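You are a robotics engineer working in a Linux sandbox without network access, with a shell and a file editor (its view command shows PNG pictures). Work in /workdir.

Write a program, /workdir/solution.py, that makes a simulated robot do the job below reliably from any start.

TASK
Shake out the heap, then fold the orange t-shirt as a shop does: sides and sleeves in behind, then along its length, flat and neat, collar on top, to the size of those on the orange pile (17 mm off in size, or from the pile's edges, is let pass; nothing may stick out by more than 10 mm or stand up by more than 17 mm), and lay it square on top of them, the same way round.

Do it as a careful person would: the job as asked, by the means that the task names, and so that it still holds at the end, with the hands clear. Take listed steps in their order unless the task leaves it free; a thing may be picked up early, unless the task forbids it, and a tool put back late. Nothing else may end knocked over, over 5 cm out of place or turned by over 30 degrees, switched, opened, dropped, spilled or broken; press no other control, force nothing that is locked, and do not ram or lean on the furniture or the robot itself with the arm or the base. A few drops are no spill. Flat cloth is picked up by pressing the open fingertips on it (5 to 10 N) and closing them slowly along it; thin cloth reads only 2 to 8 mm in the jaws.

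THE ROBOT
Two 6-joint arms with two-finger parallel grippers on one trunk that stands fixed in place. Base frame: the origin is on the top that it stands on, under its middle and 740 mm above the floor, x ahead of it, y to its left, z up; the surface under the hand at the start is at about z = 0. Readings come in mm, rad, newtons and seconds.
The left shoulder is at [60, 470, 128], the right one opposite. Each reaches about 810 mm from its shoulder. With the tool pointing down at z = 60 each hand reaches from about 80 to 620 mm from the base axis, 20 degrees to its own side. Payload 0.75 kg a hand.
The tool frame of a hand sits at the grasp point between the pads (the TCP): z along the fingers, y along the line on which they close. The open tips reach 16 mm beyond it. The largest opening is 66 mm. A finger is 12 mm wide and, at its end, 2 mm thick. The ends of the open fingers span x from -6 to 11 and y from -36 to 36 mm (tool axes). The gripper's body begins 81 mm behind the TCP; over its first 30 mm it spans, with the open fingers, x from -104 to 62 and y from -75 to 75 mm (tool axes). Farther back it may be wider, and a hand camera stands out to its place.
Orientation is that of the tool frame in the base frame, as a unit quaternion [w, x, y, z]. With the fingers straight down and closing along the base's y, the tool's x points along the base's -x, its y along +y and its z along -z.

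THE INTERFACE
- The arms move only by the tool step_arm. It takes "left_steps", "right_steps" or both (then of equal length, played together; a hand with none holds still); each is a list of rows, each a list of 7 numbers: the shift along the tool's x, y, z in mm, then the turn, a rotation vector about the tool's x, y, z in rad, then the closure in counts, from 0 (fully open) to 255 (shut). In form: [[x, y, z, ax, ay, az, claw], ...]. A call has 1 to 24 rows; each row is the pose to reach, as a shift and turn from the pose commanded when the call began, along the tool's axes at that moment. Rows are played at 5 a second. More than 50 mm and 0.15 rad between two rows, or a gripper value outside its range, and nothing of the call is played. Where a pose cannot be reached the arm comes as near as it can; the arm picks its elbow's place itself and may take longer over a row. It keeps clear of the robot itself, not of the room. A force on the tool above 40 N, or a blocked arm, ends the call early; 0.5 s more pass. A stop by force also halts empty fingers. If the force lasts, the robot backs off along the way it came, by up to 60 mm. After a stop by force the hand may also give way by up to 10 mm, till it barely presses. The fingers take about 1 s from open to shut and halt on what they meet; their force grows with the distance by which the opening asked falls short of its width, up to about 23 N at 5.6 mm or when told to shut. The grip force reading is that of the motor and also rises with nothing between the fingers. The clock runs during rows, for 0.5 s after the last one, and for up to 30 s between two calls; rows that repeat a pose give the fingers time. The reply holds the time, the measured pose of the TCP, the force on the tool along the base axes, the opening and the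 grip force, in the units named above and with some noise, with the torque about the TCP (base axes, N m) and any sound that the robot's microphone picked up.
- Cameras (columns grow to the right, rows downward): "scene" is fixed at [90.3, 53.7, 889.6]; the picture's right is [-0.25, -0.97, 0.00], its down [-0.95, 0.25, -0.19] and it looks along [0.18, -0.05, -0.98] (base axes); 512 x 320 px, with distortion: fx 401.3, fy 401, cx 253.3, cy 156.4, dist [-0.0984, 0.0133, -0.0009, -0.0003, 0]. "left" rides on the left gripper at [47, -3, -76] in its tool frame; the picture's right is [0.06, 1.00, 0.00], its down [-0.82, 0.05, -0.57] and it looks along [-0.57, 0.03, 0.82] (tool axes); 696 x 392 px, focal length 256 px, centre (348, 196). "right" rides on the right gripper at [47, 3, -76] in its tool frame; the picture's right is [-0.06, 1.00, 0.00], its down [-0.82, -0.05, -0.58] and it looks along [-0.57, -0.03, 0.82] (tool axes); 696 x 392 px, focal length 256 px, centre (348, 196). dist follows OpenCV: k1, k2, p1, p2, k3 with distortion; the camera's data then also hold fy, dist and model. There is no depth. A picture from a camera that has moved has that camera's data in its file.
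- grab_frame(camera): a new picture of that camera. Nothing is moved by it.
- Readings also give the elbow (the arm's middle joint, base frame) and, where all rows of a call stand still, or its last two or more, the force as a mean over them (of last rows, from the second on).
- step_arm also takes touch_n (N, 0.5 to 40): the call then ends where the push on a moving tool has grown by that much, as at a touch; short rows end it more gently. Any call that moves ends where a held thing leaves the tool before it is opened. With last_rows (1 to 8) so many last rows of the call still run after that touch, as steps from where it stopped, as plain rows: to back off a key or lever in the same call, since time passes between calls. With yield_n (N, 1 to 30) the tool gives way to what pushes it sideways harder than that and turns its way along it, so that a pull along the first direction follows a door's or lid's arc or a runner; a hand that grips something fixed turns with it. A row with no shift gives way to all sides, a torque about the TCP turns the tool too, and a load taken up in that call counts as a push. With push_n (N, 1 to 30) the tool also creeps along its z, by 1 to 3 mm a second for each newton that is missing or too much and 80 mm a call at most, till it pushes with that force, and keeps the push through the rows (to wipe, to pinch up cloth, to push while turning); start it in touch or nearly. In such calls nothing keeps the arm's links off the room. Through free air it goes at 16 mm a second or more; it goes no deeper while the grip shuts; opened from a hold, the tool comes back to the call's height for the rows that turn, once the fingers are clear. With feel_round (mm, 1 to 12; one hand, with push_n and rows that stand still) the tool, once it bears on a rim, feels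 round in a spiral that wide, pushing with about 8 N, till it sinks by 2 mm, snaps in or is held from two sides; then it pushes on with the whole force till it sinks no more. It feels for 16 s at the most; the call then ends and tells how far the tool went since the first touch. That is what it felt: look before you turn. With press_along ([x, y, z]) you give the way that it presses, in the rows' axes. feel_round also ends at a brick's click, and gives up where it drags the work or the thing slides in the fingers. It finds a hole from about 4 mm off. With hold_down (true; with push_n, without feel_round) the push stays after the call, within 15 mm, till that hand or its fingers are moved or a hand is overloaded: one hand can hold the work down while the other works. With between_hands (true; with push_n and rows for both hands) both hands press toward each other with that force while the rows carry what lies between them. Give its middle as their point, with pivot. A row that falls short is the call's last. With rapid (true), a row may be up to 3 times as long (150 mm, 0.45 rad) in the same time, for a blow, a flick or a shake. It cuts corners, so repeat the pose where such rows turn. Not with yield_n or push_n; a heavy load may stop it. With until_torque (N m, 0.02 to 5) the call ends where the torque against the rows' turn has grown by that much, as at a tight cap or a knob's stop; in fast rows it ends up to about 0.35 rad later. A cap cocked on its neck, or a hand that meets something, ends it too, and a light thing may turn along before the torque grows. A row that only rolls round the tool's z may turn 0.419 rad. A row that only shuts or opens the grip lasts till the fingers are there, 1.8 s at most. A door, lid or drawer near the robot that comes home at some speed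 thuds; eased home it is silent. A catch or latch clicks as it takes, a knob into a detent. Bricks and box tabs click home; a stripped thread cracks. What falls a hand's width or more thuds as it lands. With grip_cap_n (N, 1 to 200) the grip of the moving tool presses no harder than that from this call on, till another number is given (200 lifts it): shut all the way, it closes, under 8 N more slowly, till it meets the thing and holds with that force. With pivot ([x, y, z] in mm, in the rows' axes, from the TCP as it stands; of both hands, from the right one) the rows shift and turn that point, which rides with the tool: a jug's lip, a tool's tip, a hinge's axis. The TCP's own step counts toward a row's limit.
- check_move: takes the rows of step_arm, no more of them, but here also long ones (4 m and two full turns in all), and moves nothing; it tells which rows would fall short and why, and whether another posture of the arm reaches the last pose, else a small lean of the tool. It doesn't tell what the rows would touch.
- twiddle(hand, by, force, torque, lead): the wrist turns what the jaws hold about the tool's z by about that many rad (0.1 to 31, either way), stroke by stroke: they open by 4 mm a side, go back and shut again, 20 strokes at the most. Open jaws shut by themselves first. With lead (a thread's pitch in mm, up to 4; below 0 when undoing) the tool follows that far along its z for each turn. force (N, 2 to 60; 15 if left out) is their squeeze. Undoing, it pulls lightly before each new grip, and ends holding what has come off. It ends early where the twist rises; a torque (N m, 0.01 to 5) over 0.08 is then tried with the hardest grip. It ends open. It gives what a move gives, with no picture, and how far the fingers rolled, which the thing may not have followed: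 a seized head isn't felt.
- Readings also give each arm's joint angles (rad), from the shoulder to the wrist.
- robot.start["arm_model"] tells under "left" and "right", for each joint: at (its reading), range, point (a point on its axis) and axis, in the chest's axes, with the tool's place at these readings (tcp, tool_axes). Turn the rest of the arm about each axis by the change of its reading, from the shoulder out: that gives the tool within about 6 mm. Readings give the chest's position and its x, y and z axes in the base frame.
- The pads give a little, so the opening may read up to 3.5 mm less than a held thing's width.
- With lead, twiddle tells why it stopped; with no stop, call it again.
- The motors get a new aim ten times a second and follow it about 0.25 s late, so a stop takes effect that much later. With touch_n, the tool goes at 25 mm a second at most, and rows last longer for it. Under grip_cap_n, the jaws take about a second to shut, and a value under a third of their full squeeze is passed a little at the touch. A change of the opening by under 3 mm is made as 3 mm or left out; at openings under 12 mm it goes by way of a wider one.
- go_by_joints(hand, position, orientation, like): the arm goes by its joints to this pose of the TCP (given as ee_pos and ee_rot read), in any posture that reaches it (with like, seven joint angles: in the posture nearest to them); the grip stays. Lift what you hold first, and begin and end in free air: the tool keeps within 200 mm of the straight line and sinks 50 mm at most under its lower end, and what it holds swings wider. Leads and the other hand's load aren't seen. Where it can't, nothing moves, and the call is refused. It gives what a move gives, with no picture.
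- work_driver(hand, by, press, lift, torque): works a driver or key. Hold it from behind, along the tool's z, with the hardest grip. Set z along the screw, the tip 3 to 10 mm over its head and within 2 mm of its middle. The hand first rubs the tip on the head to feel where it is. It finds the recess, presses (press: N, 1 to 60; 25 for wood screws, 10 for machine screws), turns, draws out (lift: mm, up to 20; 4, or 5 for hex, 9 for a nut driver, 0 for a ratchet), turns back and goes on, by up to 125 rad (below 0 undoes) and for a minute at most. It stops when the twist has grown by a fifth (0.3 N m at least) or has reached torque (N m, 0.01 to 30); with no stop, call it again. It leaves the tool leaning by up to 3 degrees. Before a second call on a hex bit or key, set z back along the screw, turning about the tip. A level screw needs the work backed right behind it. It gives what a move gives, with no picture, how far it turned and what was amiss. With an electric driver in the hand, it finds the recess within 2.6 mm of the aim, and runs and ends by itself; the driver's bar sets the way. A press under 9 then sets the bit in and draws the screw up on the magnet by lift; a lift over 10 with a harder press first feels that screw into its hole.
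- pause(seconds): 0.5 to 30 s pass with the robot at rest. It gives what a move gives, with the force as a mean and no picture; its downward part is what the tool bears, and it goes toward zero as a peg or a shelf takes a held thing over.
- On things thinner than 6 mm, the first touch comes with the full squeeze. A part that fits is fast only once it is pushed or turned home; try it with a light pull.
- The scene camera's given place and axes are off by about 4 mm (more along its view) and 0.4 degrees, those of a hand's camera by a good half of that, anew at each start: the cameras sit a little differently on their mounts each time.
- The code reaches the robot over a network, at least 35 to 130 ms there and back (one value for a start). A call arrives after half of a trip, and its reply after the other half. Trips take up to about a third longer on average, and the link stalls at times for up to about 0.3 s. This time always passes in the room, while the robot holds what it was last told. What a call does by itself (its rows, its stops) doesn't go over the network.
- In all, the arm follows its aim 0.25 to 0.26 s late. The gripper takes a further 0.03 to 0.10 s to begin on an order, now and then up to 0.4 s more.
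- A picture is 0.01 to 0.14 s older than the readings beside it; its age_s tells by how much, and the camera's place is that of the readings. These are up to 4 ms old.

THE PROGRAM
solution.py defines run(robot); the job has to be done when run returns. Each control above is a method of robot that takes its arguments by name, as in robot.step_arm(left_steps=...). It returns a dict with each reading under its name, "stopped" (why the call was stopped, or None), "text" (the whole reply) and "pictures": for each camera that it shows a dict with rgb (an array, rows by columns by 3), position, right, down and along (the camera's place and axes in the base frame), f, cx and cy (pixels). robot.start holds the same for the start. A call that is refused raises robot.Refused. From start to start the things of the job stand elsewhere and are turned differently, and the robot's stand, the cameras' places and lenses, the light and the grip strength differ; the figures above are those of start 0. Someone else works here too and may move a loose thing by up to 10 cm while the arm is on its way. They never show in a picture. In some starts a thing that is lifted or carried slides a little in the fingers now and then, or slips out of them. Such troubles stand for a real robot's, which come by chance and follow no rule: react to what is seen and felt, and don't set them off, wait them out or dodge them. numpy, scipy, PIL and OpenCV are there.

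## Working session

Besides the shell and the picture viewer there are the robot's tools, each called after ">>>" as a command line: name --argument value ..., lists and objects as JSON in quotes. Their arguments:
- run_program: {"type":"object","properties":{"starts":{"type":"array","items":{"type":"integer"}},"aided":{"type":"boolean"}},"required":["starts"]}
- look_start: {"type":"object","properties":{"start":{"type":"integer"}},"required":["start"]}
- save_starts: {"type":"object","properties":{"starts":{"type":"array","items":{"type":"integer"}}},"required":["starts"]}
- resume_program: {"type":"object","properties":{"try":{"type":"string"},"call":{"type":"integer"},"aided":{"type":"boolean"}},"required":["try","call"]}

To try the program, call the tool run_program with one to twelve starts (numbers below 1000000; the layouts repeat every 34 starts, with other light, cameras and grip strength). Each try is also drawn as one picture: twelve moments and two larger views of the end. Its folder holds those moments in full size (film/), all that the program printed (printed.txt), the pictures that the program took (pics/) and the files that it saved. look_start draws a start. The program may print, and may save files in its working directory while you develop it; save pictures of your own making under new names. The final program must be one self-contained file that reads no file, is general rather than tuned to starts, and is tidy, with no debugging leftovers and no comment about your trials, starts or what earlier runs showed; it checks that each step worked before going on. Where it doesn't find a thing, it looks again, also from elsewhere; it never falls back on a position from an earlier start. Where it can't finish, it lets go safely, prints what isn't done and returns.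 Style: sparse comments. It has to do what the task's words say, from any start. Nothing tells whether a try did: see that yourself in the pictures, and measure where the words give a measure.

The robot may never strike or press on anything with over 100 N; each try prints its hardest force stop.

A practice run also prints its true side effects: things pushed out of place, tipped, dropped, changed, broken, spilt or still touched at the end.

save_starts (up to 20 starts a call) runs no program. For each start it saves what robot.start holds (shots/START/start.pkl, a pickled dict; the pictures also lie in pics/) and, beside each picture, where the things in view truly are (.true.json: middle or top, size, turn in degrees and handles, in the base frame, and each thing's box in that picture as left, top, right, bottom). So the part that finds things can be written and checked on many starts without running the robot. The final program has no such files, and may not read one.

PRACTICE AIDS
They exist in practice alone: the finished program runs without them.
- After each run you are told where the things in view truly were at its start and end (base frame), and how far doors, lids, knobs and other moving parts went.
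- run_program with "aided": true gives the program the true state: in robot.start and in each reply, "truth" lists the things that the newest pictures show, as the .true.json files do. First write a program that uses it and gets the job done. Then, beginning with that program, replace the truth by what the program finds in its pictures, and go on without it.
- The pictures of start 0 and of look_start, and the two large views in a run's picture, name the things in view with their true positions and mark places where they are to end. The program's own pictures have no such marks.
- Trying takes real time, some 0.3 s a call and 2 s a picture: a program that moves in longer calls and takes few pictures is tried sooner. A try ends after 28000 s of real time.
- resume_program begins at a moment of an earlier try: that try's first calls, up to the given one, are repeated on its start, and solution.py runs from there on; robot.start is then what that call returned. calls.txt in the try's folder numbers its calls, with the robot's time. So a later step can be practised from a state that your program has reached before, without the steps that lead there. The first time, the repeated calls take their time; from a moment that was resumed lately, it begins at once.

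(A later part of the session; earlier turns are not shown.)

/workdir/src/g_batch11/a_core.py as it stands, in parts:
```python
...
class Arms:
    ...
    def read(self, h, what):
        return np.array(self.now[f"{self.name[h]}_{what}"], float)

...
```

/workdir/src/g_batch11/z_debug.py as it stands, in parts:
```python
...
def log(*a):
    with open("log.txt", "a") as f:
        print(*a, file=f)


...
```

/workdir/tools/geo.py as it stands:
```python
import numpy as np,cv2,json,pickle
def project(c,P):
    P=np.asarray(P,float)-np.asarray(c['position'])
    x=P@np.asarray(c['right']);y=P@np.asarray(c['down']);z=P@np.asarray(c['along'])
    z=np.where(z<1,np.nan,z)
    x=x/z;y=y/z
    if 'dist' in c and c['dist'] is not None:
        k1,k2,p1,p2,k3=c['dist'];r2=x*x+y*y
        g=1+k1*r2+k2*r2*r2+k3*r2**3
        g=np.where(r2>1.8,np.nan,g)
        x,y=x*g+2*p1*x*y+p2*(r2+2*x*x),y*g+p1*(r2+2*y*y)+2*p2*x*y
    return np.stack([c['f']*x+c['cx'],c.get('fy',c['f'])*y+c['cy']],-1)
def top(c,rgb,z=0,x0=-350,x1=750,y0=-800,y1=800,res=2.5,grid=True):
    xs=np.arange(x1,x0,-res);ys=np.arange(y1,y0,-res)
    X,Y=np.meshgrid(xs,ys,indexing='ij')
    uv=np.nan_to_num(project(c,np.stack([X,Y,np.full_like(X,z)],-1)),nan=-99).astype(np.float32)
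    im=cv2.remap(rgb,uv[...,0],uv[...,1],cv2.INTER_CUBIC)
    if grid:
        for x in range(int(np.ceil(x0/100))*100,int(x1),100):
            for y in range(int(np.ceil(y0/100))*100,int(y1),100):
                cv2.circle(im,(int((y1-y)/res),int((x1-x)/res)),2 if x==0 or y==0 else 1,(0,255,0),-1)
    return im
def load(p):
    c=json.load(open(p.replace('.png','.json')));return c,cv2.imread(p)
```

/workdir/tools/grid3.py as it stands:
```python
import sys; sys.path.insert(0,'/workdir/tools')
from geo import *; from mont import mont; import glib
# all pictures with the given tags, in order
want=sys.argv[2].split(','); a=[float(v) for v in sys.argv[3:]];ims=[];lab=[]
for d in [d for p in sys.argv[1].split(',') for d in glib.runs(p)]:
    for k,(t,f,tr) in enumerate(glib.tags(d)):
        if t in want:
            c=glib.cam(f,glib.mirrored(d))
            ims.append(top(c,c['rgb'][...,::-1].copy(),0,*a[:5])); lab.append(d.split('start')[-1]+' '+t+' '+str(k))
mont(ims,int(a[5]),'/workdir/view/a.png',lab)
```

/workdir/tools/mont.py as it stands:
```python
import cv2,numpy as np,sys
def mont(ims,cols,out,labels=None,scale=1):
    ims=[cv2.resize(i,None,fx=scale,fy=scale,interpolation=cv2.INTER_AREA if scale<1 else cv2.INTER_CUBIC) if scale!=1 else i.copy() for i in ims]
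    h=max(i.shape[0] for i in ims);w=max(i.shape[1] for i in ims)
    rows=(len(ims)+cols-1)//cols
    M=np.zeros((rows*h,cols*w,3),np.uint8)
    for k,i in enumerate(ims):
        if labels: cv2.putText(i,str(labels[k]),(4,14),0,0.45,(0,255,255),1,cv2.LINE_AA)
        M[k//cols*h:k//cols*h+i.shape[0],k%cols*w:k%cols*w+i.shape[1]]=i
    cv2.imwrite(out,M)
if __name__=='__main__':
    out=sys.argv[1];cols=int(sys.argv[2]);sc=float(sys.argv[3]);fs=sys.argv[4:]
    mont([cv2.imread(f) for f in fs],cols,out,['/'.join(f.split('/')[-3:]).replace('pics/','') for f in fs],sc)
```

View /workdir/view/a.png

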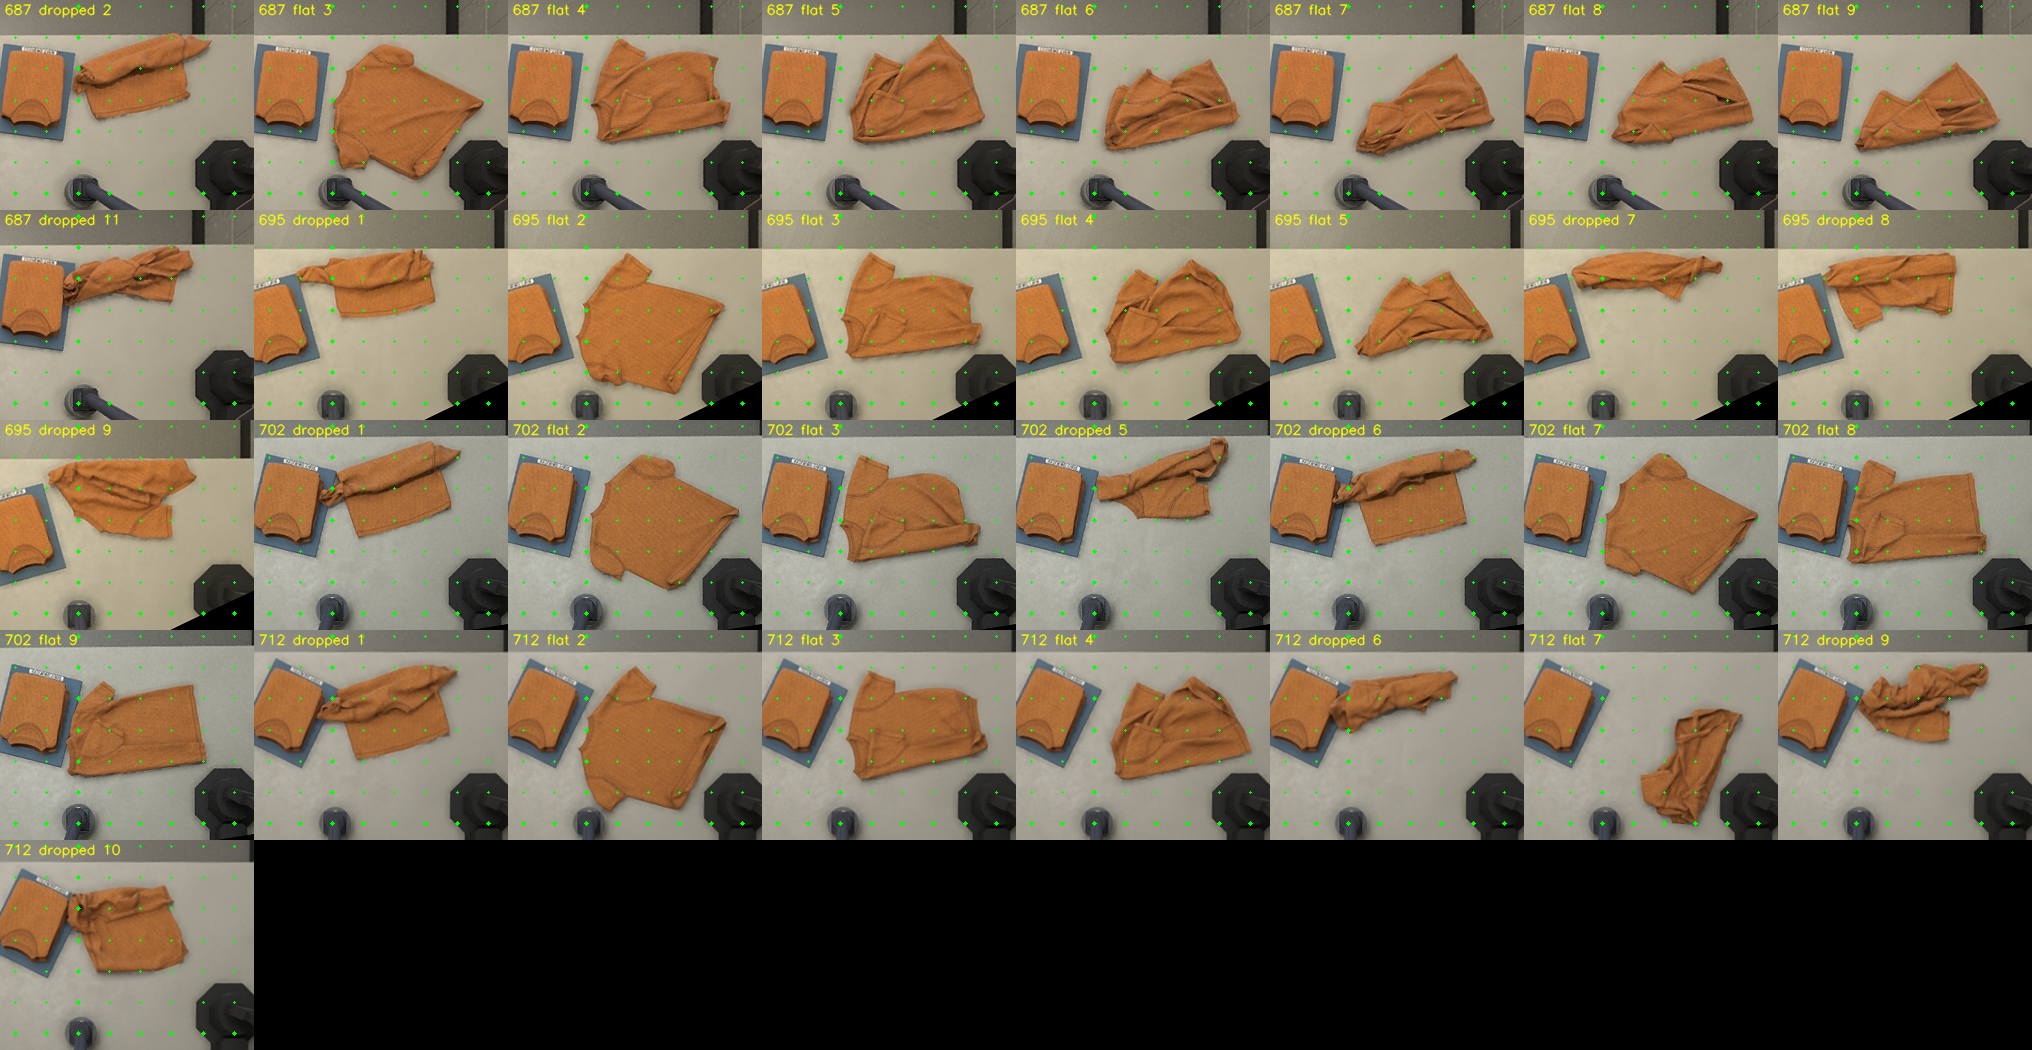

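View /workdir/view/b.png

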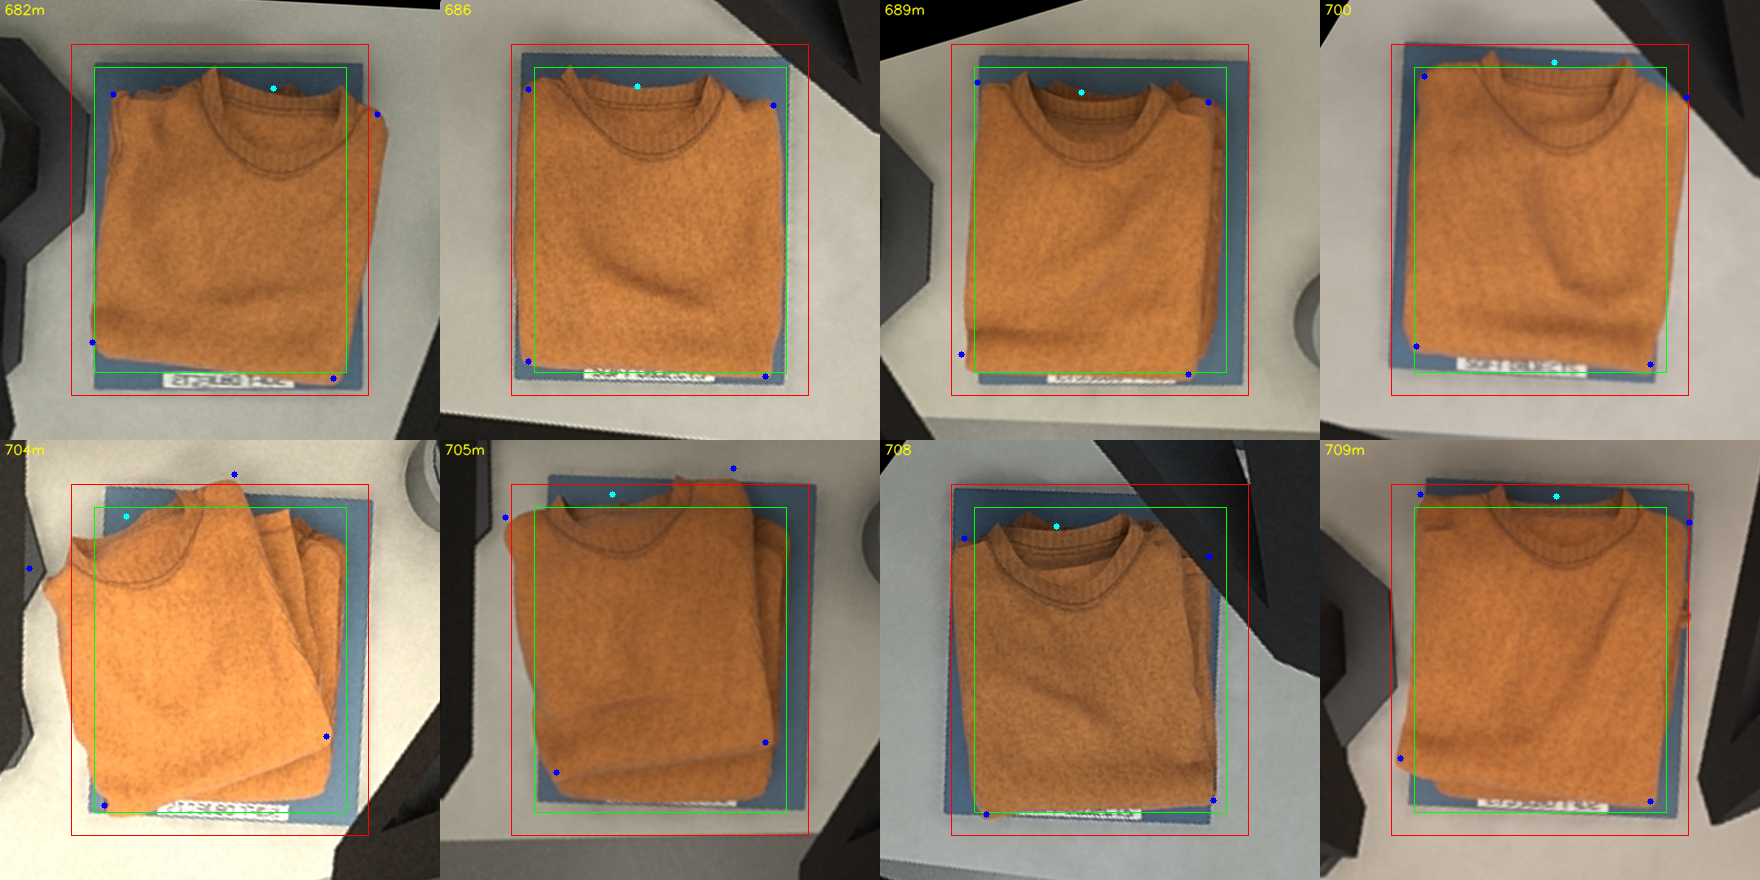

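```bash
cd /workdir && for n in 704 705 708 686 700 682; do echo $n; grep -E "^(steer|held|last stop|tow run|size|    place)" runs/037_start$n/log.txt | head -14| grep -v "^held \[\[[34]" | cut -c1-120; done; python3 tools/fin.py '03[357]_*' > /tmp/fin.txt; cat > /tmp/st.py <<'E'
import re,glob,numpy as np
for l in open('/tmp/fin.txt'):
    n=l.split()[0]; C=np.array(eval(re.search(r'C (\[\[.*?\]\])',l).group(1)))
    d=glob.glob(f'/workdir/runs/03[357]_start{n}')[0]; L=open(d+'/log.txt').read()
    st=[[float(x) for x in re.findall(r'-?\d+',s.replace('. ',' ').replace('.]',']'))] for s in re.findall(r'^steer (.*)',L,re.M)]
    ls=re.search(r'last stop (\S+)',L).group(1); run=re.search(r'tow run (\d+)',L).group(1); fam=re.search(r'room \S+ (\w+)',L).group(1)
    print(n,int(n)%34,'A' if fam=='True' else 'B','d',ls,'run',run,'| front,tail->fix(t,yaw)',' | '.join(f'{s[3]:.0f},{s[4]:.0f} -> {s[8]:.0f},{s[9]:.0f}' for s in st[:4]),'|| final front',-C[:2,0].mean().round(),'tail',-C[2:,0].mean().round(),'foldrot',round((C[0,1]-C[1,1])/1.8))
E
python3 /tmp/st.py; grep -h "place" runs/037_start{687,695,702,712}/log.txt | awk 'NR%3==2'
```

```text
704
    place [  83. -150.] 0.17 cost 14
    place [ 156. -308.] -0.23 cost 17
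    place [ 184. -300.] 0.03 cost 184
size 428 176 stray 3 4 [ 171. -296.] 0.04
size 225 187 stray 3 1 [142.  66.] 3.08
last stop 140.0 0.0
tow run 125 lead 60 axle 160.0 via [60 60] cost 62 strain 14 askew 0.0 radius 21
held [[17.0, -57.0], [30.0, 76.0]] sides [ 96. -89.]
steer [223.  23.] front [-11.   3.] tail 31 sag [ 2. -0.] fix [-1. -6. 11.]
steer [174.  11.] front [-14.   4.] tail 9 sag [ 1. -4.] fix [ -1. -12.  14.]
steer [150.   4.] front [-14.   2.] tail -4 sag [2. 5.] fix [ -2. -15.   7.]
steer [16. -0.] front [ 5. -1.] tail -53 sag [6. 1.] fix [-11. -14.   3.]
    place [  83. -150.] 0.17 cost 14
705
    place [ 115. -150.] 0.3 cost 8
    place [ 252. -340.] -0.1 cost 10
    place [ 270. -300.] 0.1 cost 106
size 432 163 stray 9 9 [ 250. -311.] 0.15
size 220 170 stray 8 2 [180.  84.] 3.14
last stop 60.0 0.0
tow run 125 lead 140 axle 160.0 via [60  0] cost 69 strain 10 askew 0.0 radius 52
held [[20.0, -50.0], [24.0, 63.0]] sides [ 87. -83.]
steer [152.  12.] front [-22.   4.] tail 38 sag [4. 1.] fix [ 4. -8. 14.]
steer [103.   6.] front [-7.  4.] tail -3 sag [ 4. -3.] fix [  1. -13.  11.]
steer [78.  3.] front [-7.  2.] tail -7 sag [ 3. -0.] fix [ -3. -17.   5.]
steer [13. -0.] front [3. 1.] tail -29 sag [7. 1.] fix [-11. -18.   3.]
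    place [ 115. -150.] 0.3 cost 8
708
    place [ 215. -150.] 0.3 cost 0
    place [ 234. -340.] -0.17 cost 11
    place [ 306. -300.] 0.03 cost 76
size 436 176 stray 3 3 [ 298. -305.] 0.07
size 223 182 stray 3 5 [282.  59.] 3.09
last stop 110.0 0.66
tow run 50 lead 140 axle 160.0 via [-240   60] cost 91 strain 30 askew 0.0 radius 26
held [[24.0, 59.0], [16.0, -69.0]] sides [ 93. -91.]
steer [171. -82.] front [-31.  -3.] tail -10 sag [-1. 30.] fix [ 9.  0. -3.]
steer [128. -74.] front [-26.  -1.] tail -10 sag [-2.  2.] fix [15. -0. -7.]
steer [103. -70.] front [-10.  -4.] tail 4 sag [-1.  6.] fix [13.  0. -3.]
steer [ 11. -10.] front [-3.  3.] tail -5 sag [1. 8.] fix [ 7. -4. -2.]
686
    place [ 215. -150.] 0.3 cost 0
    place [ 152. -290.] -0.1 cost 22
    place [ 306. -300.] 0.03 cost 81
size 428 178 stray 3 2 [ 299. -288.] 0.04
size 215 189 stray 2 4 [275.  50.] -3.1
last stop 30.0 0.66
tow run 75 lead 60 axle 96.0 via [-180    0] cost 136 strain 32 askew 0.0 radius 70
held [[23.0, 59.0], [17.0, -78.0]] sides [ 94. -99.]
steer [115.  -8.] front [-17.  -5.] tail -18 sag [ 1. 31.] fix [ 2.  2. -5.]
steer [ 71. -20.] front [-21.  -2.] tail -6 sag [ 0. 19.] fix [ 5.  2. -7.]
steer [ 46. -19.] front [-7. -4.] tail -6 sag [-1.  3.] fix [ 1.  2. -3.]
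steer [ 7. -6.] front [1. 2.] tail -12 sag [ 1. -4.] fix [-6. -1. -2.]
700
    place [ 215. -150.] 0.3 cost 0
    place [ 252. -340.] -0.1 cost 10
    place [ 338. -332.] 0.1 cost 71
size 427 181 stray 5 4 [ 339. -371.] 0.11
size 232 190 stray 0 1 [283.  56.] 3.13
last stop 10.0 0.66
tow run 75 lead 140 axle 160.0 via [-240  -60] cost 104 strain 24 askew 0.0 radius 21
held [[26.0, 60.0], [17.0, -71.0]] sides [ 95. -96.]
steer [100.  -7.] front [-17.  -2.] tail 13 sag [-1. 24.] fix [ 2. -1.  6.]
steer [57. -7.] front [-20.  -9.] tail -8 sag [-2.  5.] fix [5. 3. 7.]
steer [32. -6.] front [-8. -1.] tail 1 sag [-2.  3.] fix [2. 1. 3.]
steer [ 4. -3.] front [-3.  2.] tail 7 sag [-1.  5.] fix [-3. -3.  2.]
682
    place [ 165. -150.] 0.3 cost 4
    place [ 252. -340.] -0.1 cost 10
    place [ 306. -300.] 0.17 cost 86
size 438 179 stray 1 1 [ 267. -290.] 0.15
size 216 187 stray 3 1 [222.  89.] -3.02
last stop 0.0 0.66
tow run 25 lead 140 axle 160.0 via [  60 -120] cost 71 strain 25 askew 0.0 radius 112
held [[28.0, -60.0], [25.0, 77.0]] sides [ 97. -93.]
steer [ 79. -29.] front [-24.   1.] tail -5 sag [-2. 20.] fix [ 5. -3. -3.]
steer [43. -2.] front [-8. -9.] tail 1 sag [-0. 27.] fix [2. 1. 1.]
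steer [25.  0.] front [-3. -2.] tail 4 sag [ 0. 27.] fix [-4.  0.  1.]
    place [ 165. -150.] 0.3 cost 4
    place [ 252. -340.] -0.1 cost 10
616 4 A d 0.0 run 75 | front,tail->fix(t,yaw) 2,11 -> -6,4 | 3,-1 -> -12,2 | -1,-1 -> -15,1 || final front -10.0 tail 10.0 foldrot 13
623 11 A d 0.0 run 75 | front,tail->fix(t,yaw) -8,12 -> 1,8 | 0,7 -> -3,11 | 5,9 -> -11,5 || final front -12.0 tail 18.0 foldrot 8
625 13 B d 0.0 run 50 | front,tail->fix(t,yaw) -6,10 -> -0,7 | -5,-10 -> -0,4 | -5,-7 -> -0,2 || final front -4.0 tail -6.0 foldrot 3
628 16 A d 0.0 run 75 | front,tail->fix(t,yaw) 2,-3 -> -6,-2 | 1,8 -> -11,1 | 1,1 -> -16,0 || final front 4.0 tail -12.0 foldrot -3
638 26 A d 0.0 run 25 | front,tail->fix(t,yaw) -4,-6 -> -1,-1 | -1,0 -> -4,-1 | -5,3 -> -5,-0 || final front -4.0 tail 7.0 foldrot 3
640 28 B d 100.0 run 25 | front,tail->fix(t,yaw) -4,12 -> -1,7 | -4,15 -> -3,14 | -9,10 -> -1,7 | -7,15 -> -0,4 || final front -12.0 tail 21.0 foldrot 0
642 30 B d 80.0 run 25 | front,tail->fix(t,yaw) -10,18 -> 2,11 | -10,13 -> 5,20 | -7,10 -> 5,10 | -1,-4 -> 2,5 || final front -12.0 tail 23.0 foldrot 11
645 33 A d 0.0 run 50 | front,tail->fix(t,yaw) 8,12 -> -10,2 | -2,0 -> -13,3 | -4,-4 -> -14,1 || final front -6.0 tail -4.0 foldrot 3
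649 3 A d 0.0 run 25 | front,tail->fix(t,yaw) -14,17 -> 7,13 | -8,9 -> 10,19 | 0,3 -> 7,10 || final front 8.0 tail -3.0 foldrot -3
654 8 A d 0.0 run 75 | front,tail->fix(t,yaw) 7,21 -> -9,5 | -5,11 -> -8,12 | 4,9 -> -14,6 || final front -2.0 tail 21.0 foldrot 14
664 18 A d 0.0 run 125 | front,tail->fix(t,yaw) 2,29 -> -6,11 | -0,11 -> -9,15 | 2,10 -> -13,8 || final front -14.0 tail 9.0 foldrot 12
673 27 A d 10.0 run 50 | front,tail->fix(t,yaw) -2,2 -> -1,2 | -3,2 -> -1,4 | -1,-6 -> -3,2 | -4,-6 -> -2,1 || final front -2.0 tail 9.0 foldrot -4
682 2 A d 0.0 run 25 | front,tail->fix(t,yaw) 1,-5 -> -3,-3 | -9,1 -> 1,1 | -2,4 -> 0,1 || final front -6.0 tail 19.0 foldrot 15
686 6 B d 30.0 run 75 | front,tail->fix(t,yaw) -5,-18 -> 2,-5 | -2,-6 -> 2,-7 | -4,-6 -> 2,-3 | 2,-12 -> -1,-2 || final front -10.0 tail -7.0 foldrot 6
689 9 A d 0.0 run 25 | front,tail->fix(t,yaw) -1,-4 -> -2,-1 | 3,-11 -> -6,-7 | -0,-10 -> -7,-4 || final front -19.0 tail -6.0 foldrot 8
700 20 B d 10.0 run 75 | front,tail->fix(t,yaw) -2,13 -> -1,6 | -9,-8 -> 3,7 | -1,1 -> 1,3 | 2,7 -> -3,2 || final front -5.0 tail 12.0 foldrot 7
704 24 A d 140.0 run 125 | front,tail->fix(t,yaw) 3,31 -> -6,11 | 4,9 -> -12,14 | 2,-4 -> -15,7 | -1,-53 -> -14,3 || final front -4.0 tail -66.0 foldrot -29
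705 25 A d 60.0 run 125 | front,tail->fix(t,yaw) 4,38 -> -8,14 | 4,-3 -> -13,11 | 2,-7 -> -17,5 | 1,-29 -> -18,3 || final front 0.0 tail -30.0 foldrot -12
708 28 B d 110.0 run 50 | front,tail->fix(t,yaw) -3,-10 -> 0,-3 | -1,-10 -> -0,-7 | -4,4 -> 0,-3 | 3,-5 -> -4,-2 || final front -0.0 tail -10.0 foldrot -6
709 29 A d 0.0 run 25 | front,tail->fix(t,yaw) 2,5 -> -4,1 | -0,-3 -> -7,0 | 4,2 -> -12,0 || final front -11.0 tail 11.0 foldrot 18
    place [ 184. -422.] -0.24 cost 30
    place [ 184. -422.] -0.24 cost 30
    place [ 220. -408.] -0.1 cost 22
    place [ 220. -408.] -0.1 cost 22
    place [ 202. -440.] -0.24 cost 34
    place [ 202. -440.] -0.24 cost 34
    place [ 220. -404.] -0.1 cost 35
    place [ 220. -404.] -0.1 cost 35
    place [ 220. -404.] -0.1 cost 35
```

```bash
cd /workdir; for n in 687 695 712 686; do echo $n; awk '/== flat/{k++} k==2' runs/037_start$n/log.txt | grep -E "^(fit|line|GRIP|    align|    !|    TIGHT|    truth|\[t)" | sed 's/ r=[0-9]*//' | cut -c1-150 | head -22; done; python3 tools/grid3.py '037_start695,037_start712,037_start686' 'flat' 0 600 -520 150 1.3 4
```

```text
687
fit 0.63 [ 327. -453.] 0.2 area 100
line [[38.0, 64.0], [416.0, 82.0], [438.0, 42.0]] length 378
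[t=146.4] 22r  | l [319,-43,24] e[0,-1,8] op 49.5 F[2,-2,3] | r [363,-367,24] e[1,1,3] op 49.5 F[2,0,4]
    ! stops so far: 1, the hardest at 40 N
    truth [[279,-447,12],[388,-392,2],[478,-89,1],[307,-113,18],[226,-32,2]] open 0.67 top 27.0
    align right [-23.  10.] rim -0.1
    align left [-6.  2.] rim 0.3
[t=151.1] 17r ['push_n'] | l [321,-40,13] e[-1,-5,-11] op 3.5 F[0,0,6] | r [356,-377,13] e[1,2,-8] op 3.8 F[-1,0,10]
    ! stops so far: 1, the hardest at 40 N
    truth [[295,-445,12],[372,-393,1],[467,-76,3],[318,-113,19],[242,-31,2]] open 0.61 top 30.0
[t=152.1] 2r  | l [322,-42,40] e[-5,5,-22] op 3.4 F[1,0,-4] | r [356,-376,40] e[-5,-1,-6] op 3.6 F[0,0,-6]
    ! stops so far: 1, the hardest at 40 N
    truth [[285,-445,12],[366,-398,2],[460,-75,2],[313,-109,24],[238,-27,2]] open 0.59 top 47.0
GRIP right op 3.6 in 18 side 0
GRIP left op 3.4 in 18 side -1
[t=154.4] 8r  | l [344,-23,385] e[5,-3,-21] op 3.4 F[0,-1,-5] | r [428,-381,385] e[-2,4,2] op 3.6 F[-8,2,-9]
    ! stops so far: 1, the hardest at 40 N
    truth [[469,-349,184],[452,-385,289],[413,-68,238],[350,-140,78],[344,-13,286]] open 0.2 top 394.0
[t=156.1] 5r ['rapid'] | l [344,-23,385] e[0,3,1] op 3.4 F[-4,8,-10] | r [428,-381,385] e[-1,3,0] op 3.6 F[-9,1,-10]
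    ! stops so far: 1, the hardest at 40 N
    truth [[456,-343,180],[448,-380,287],[396,-63,253],[325,-126,95],[334,-7,308]] open 0.19 top 400.0
[t=157.7] 5r  | l [529,20,385] e[-4,2,-5] op 3.2 F[-7,8,-6] | r [613,-337,385] e[-1,5,1] op 3.5 F[-13,1,-10]
695
fit 0.67 [ 256. -418.] 0.02 area 100
line [[7.0, 72.0], [397.0, 69.0], [412.0, 26.0]] length 389
[t=124.6] 21r  | l [311,-36,24] e[-4,-3,6] op 50.4 F[2,-2,2] | r [323,-387,24] e[3,0,2] op 50.4 F[0,0,4]
    ! stops so far: 1, the hardest at 48 N
    truth [[261,-447,4],[344,-399,2],[477,-90,8],[299,-116,13],[225,-23,2]] open 0.68 top 30.0
    align right [-2.  3.] rim -1.3
    align left [-5.  2.] rim 0.2
[t=129.2] 17r ['push_n'] | l [316,-31,13] e[-7,-5,-5] op 6.2 F[0,-3,6] | r [322,-392,13] e[5,2,-9] op 5.3 F[-1,0,9]
    ! stops so far: 1, the hardest at 48 N
    truth [[278,-444,10],[329,-400,1],[459,-82,8],[307,-115,17],[245,-22,2]] open 0.61 top 33.0
[t=130.8] 2r  | l [316,-32,40] e[-9,2,-15] op 3.5 F[-1,1,-3] | r [322,-390,40] e[-2,-1,-3] op 4.8 F[1,0,-6]
    ! stops so far: 1, the hardest at 48 N
    truth [[273,-441,14],[328,-402,2],[450,-84,8],[302,-113,25],[250,-18,2]] open 0.59 top 54.0
GRIP right op 4.8 in 18 side -2
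GRIP left op 3.5 in 17 side -3
[t=133.7] 9r  | l [351,-8,385] e[2,-3,-9] op 3.5 F[3,-5,2] | r [416,-386,385] e[0,1,5] op 4.6 F[-8,2,-9]
    ! stops so far: 1, the hardest at 48 N
    truth [[460,-355,188],[447,-367,315],[390,-78,239],[307,-121,100],[352,-7,318]] open 0.22 top 400.0
[t=135.5] 5r ['rapid'] | l [351,-8,385] e[0,2,4] op 3.5 F[-6,8,-9] | r [416,-386,385] e[-2,6,4] op 4.6 F[-9,0,-10]
    ! stops so far: 1, the hardest at 48 N
    truth [[443,-348,184],[440,-358,314],[385,-67,250],[306,-103,111],[350,0,332]] open 0.21 top 405.0
[t=137.3] 6r  | l [538,24,385] e[-4,1,1] op 3.5 F[-1,2,1] | r [603,-354,385] e[-5,1,4] op 4.4 F[-11,2,-8]
712
fit 0.68 [ 296. -445.] 0.12 area 102
line [[2.0, 63.0], [408.0, 67.0], [424.0, 24.0]] length 406
[t=125.9] 22r  | l [315,-37,24] e[2,5,5] op 49.8 F[1,-2,3] | r [349,-408,24] e[3,-3,10] op 50.2 F[0,1,4]
    truth [[276,-434,27],[369,-378,2],[476,-83,15],[290,-106,11],[220,-33,2]] open 0.71 top 36.0
    align right [-3.  8.] rim -1.1
    align left [ 1. 15.] rim -1.8
[t=130.4] 17r ['push_n'] | l [315,-35,13] e[2,2,-10] op 3.0 F[-2,1,6] | r [350,-410,13] e[4,-2,-10] op 2.0 F[-2,-1,9]
    truth [[280,-430,28],[368,-378,2],[474,-79,15],[306,-108,11],[245,-28,2]] open 0.68 top 36.0
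[t=131.4] 2r  | l [316,-36,40] e[-2,11,-20] op 3.0 F[-1,1,-4] | r [350,-408,40] e[-5,-5,-3] op 2.0 F[0,-1,-4]
    truth [[277,-429,29],[367,-378,2],[466,-78,15],[305,-102,14],[240,-26,2]] open 0.67 top 46.0
GRIP right op 2.0 in 17 side -1
GRIP left op 3.0 in 18 side 0
[t=132.3] 1r  | r [350,-408,14] e[2,-4,12] op 2.0 F[1,0,4]
    truth [[280,-428,29],[368,-377,2],[465,-78,15],[305,-102,14],[240,-26,2]] open 0.67 top 36.0
[t=133.9] 5r  | r [353,-443,24] e[-3,-2,1] op 32.3 F[-3,1,-3]
    truth [[278,-427,28],[369,-377,2],[465,-78,15],[305,-102,14],[241,-26,2]] open 0.67 top 36.0
[t=135.1] 3r  | r [353,-443,114] e[-2,-2,-3] op 32.3 F[1,0,-4]
    truth [[278,-427,28],[369,-377,2],[465,-78,15],[305,-102,15],[241,-26,2]] open 0.67 top 36.0
[t=136.8] 5r  | r [351,-400,24] e[3,-4,11] op 55.4 F[0,0,2]
    truth [[278,-427,28],[369,-377,2],[465,-78,15],[305,-102,15],[241,-26,2]] open 0.67 top 36.0
    align right [-3.  8.] rim 2.9
[t=141.1] 17r ['push_n','press_along'] | r [348,-392,13] e[7,-4,-10] op 2.3 F[1,-1,9]
686
fit 0.93 [ 307. -285.] 0.05 area 110
line [[0.0, 92.0], [411.0, 90.0], [429.0, 49.0]] length 410
[t=133.6] 17r  | l [374,111,24] e[-2,2,10] op 49.8 F[1,-1,4] | r [393,-275,24] e[1,-2,12] op 50.4 F[1,1,3]
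    truth [[246,-297,7],[435,-284,2],[521,41,6],[331,42,14],[274,130,2]] open 0.75 top 23.0
    align right [ -3. -14.] rim -0.3
    align left [-5. -6.] rim 0.8
[t=138.2] 17r ['push_n'] | l [376,107,13] e[-4,-2,-11] op 3.4 F[0,-1,9] | r [394,-276,13] e[2,2,-11] op 6.1 F[1,2,8]
    truth [[265,-297,7],[412,-287,2],[509,62,7],[348,41,14],[295,128,2]] open 0.68 top 28.0
[t=139.8] 2r  | l [376,105,40] e[-9,7,-15] op 3.2 F[0,-1,-6] | r [394,-274,40] e[-6,-5,-8] op 3.1 F[0,1,-6]
    truth [[261,-296,7],[395,-284,9],[496,60,7],[346,46,16],[292,131,2]] open 0.65 top 45.0
GRIP right op 3.1 in 20 side -1
GRIP left op 3.2 in 19 side -1
[t=142.5] 8r  | l [394,108,385] e[-11,1,2] op 3.2 F[-2,0,0] | r [406,-282,385] e[-4,-10,5] op 3.1 F[-5,0,-5]
    truth [[406,-284,156],[414,-293,369],[405,32,271],[341,31,81],[389,130,312]] open 0.14 top 413.0
[t=144.3] 5r ['rapid'] | l [394,108,385] e[-7,1,2] op 3.2 F[-7,6,-11] | r [406,-282,385] e[-1,-8,4] op 3.1 F[-9,-2,-11]
    truth [[403,-283,153],[417,-291,368],[410,35,270],[343,39,80],[397,130,313]] open 0.15 top 411.0
[t=146.2] 6r  | l [614,115,385] e[-10,0,0] op 3.1 F[-11,4,-7] | r [625,-275,385] e[-5,-5,7] op 2.9 F[-4,2,-1]
    truth [[648,-277,159],[639,-283,377],[653,43,279],[578,46,78],[627,136,313]] open 0.18 top 409.0
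[t=149.7] 14r ['rapid'] | l [217,103,26] e[1,1,11] op 3.1 F[0,-1,3] | r [229,-287,26] e[2,-1,10] op 2.9 F[1,0,2]
    truth [[451,-278,2],[251,-293,27],[338,39,12],[524,52,1],[284,132,2]] open 0.73 top 50.0
[t=150.8] 2r  | l [201,102,-2] e[0,0,11] op 3.1 F[0,-2,4] | r [212,-287,-1] e[0,-4,7] op 2.9 F[-3,-5,5]
    truth [[436,-284,2],[233,-296,7],[328,34,14],[515,46,1],[276,129,2]] open 0.76 top 29.0
```

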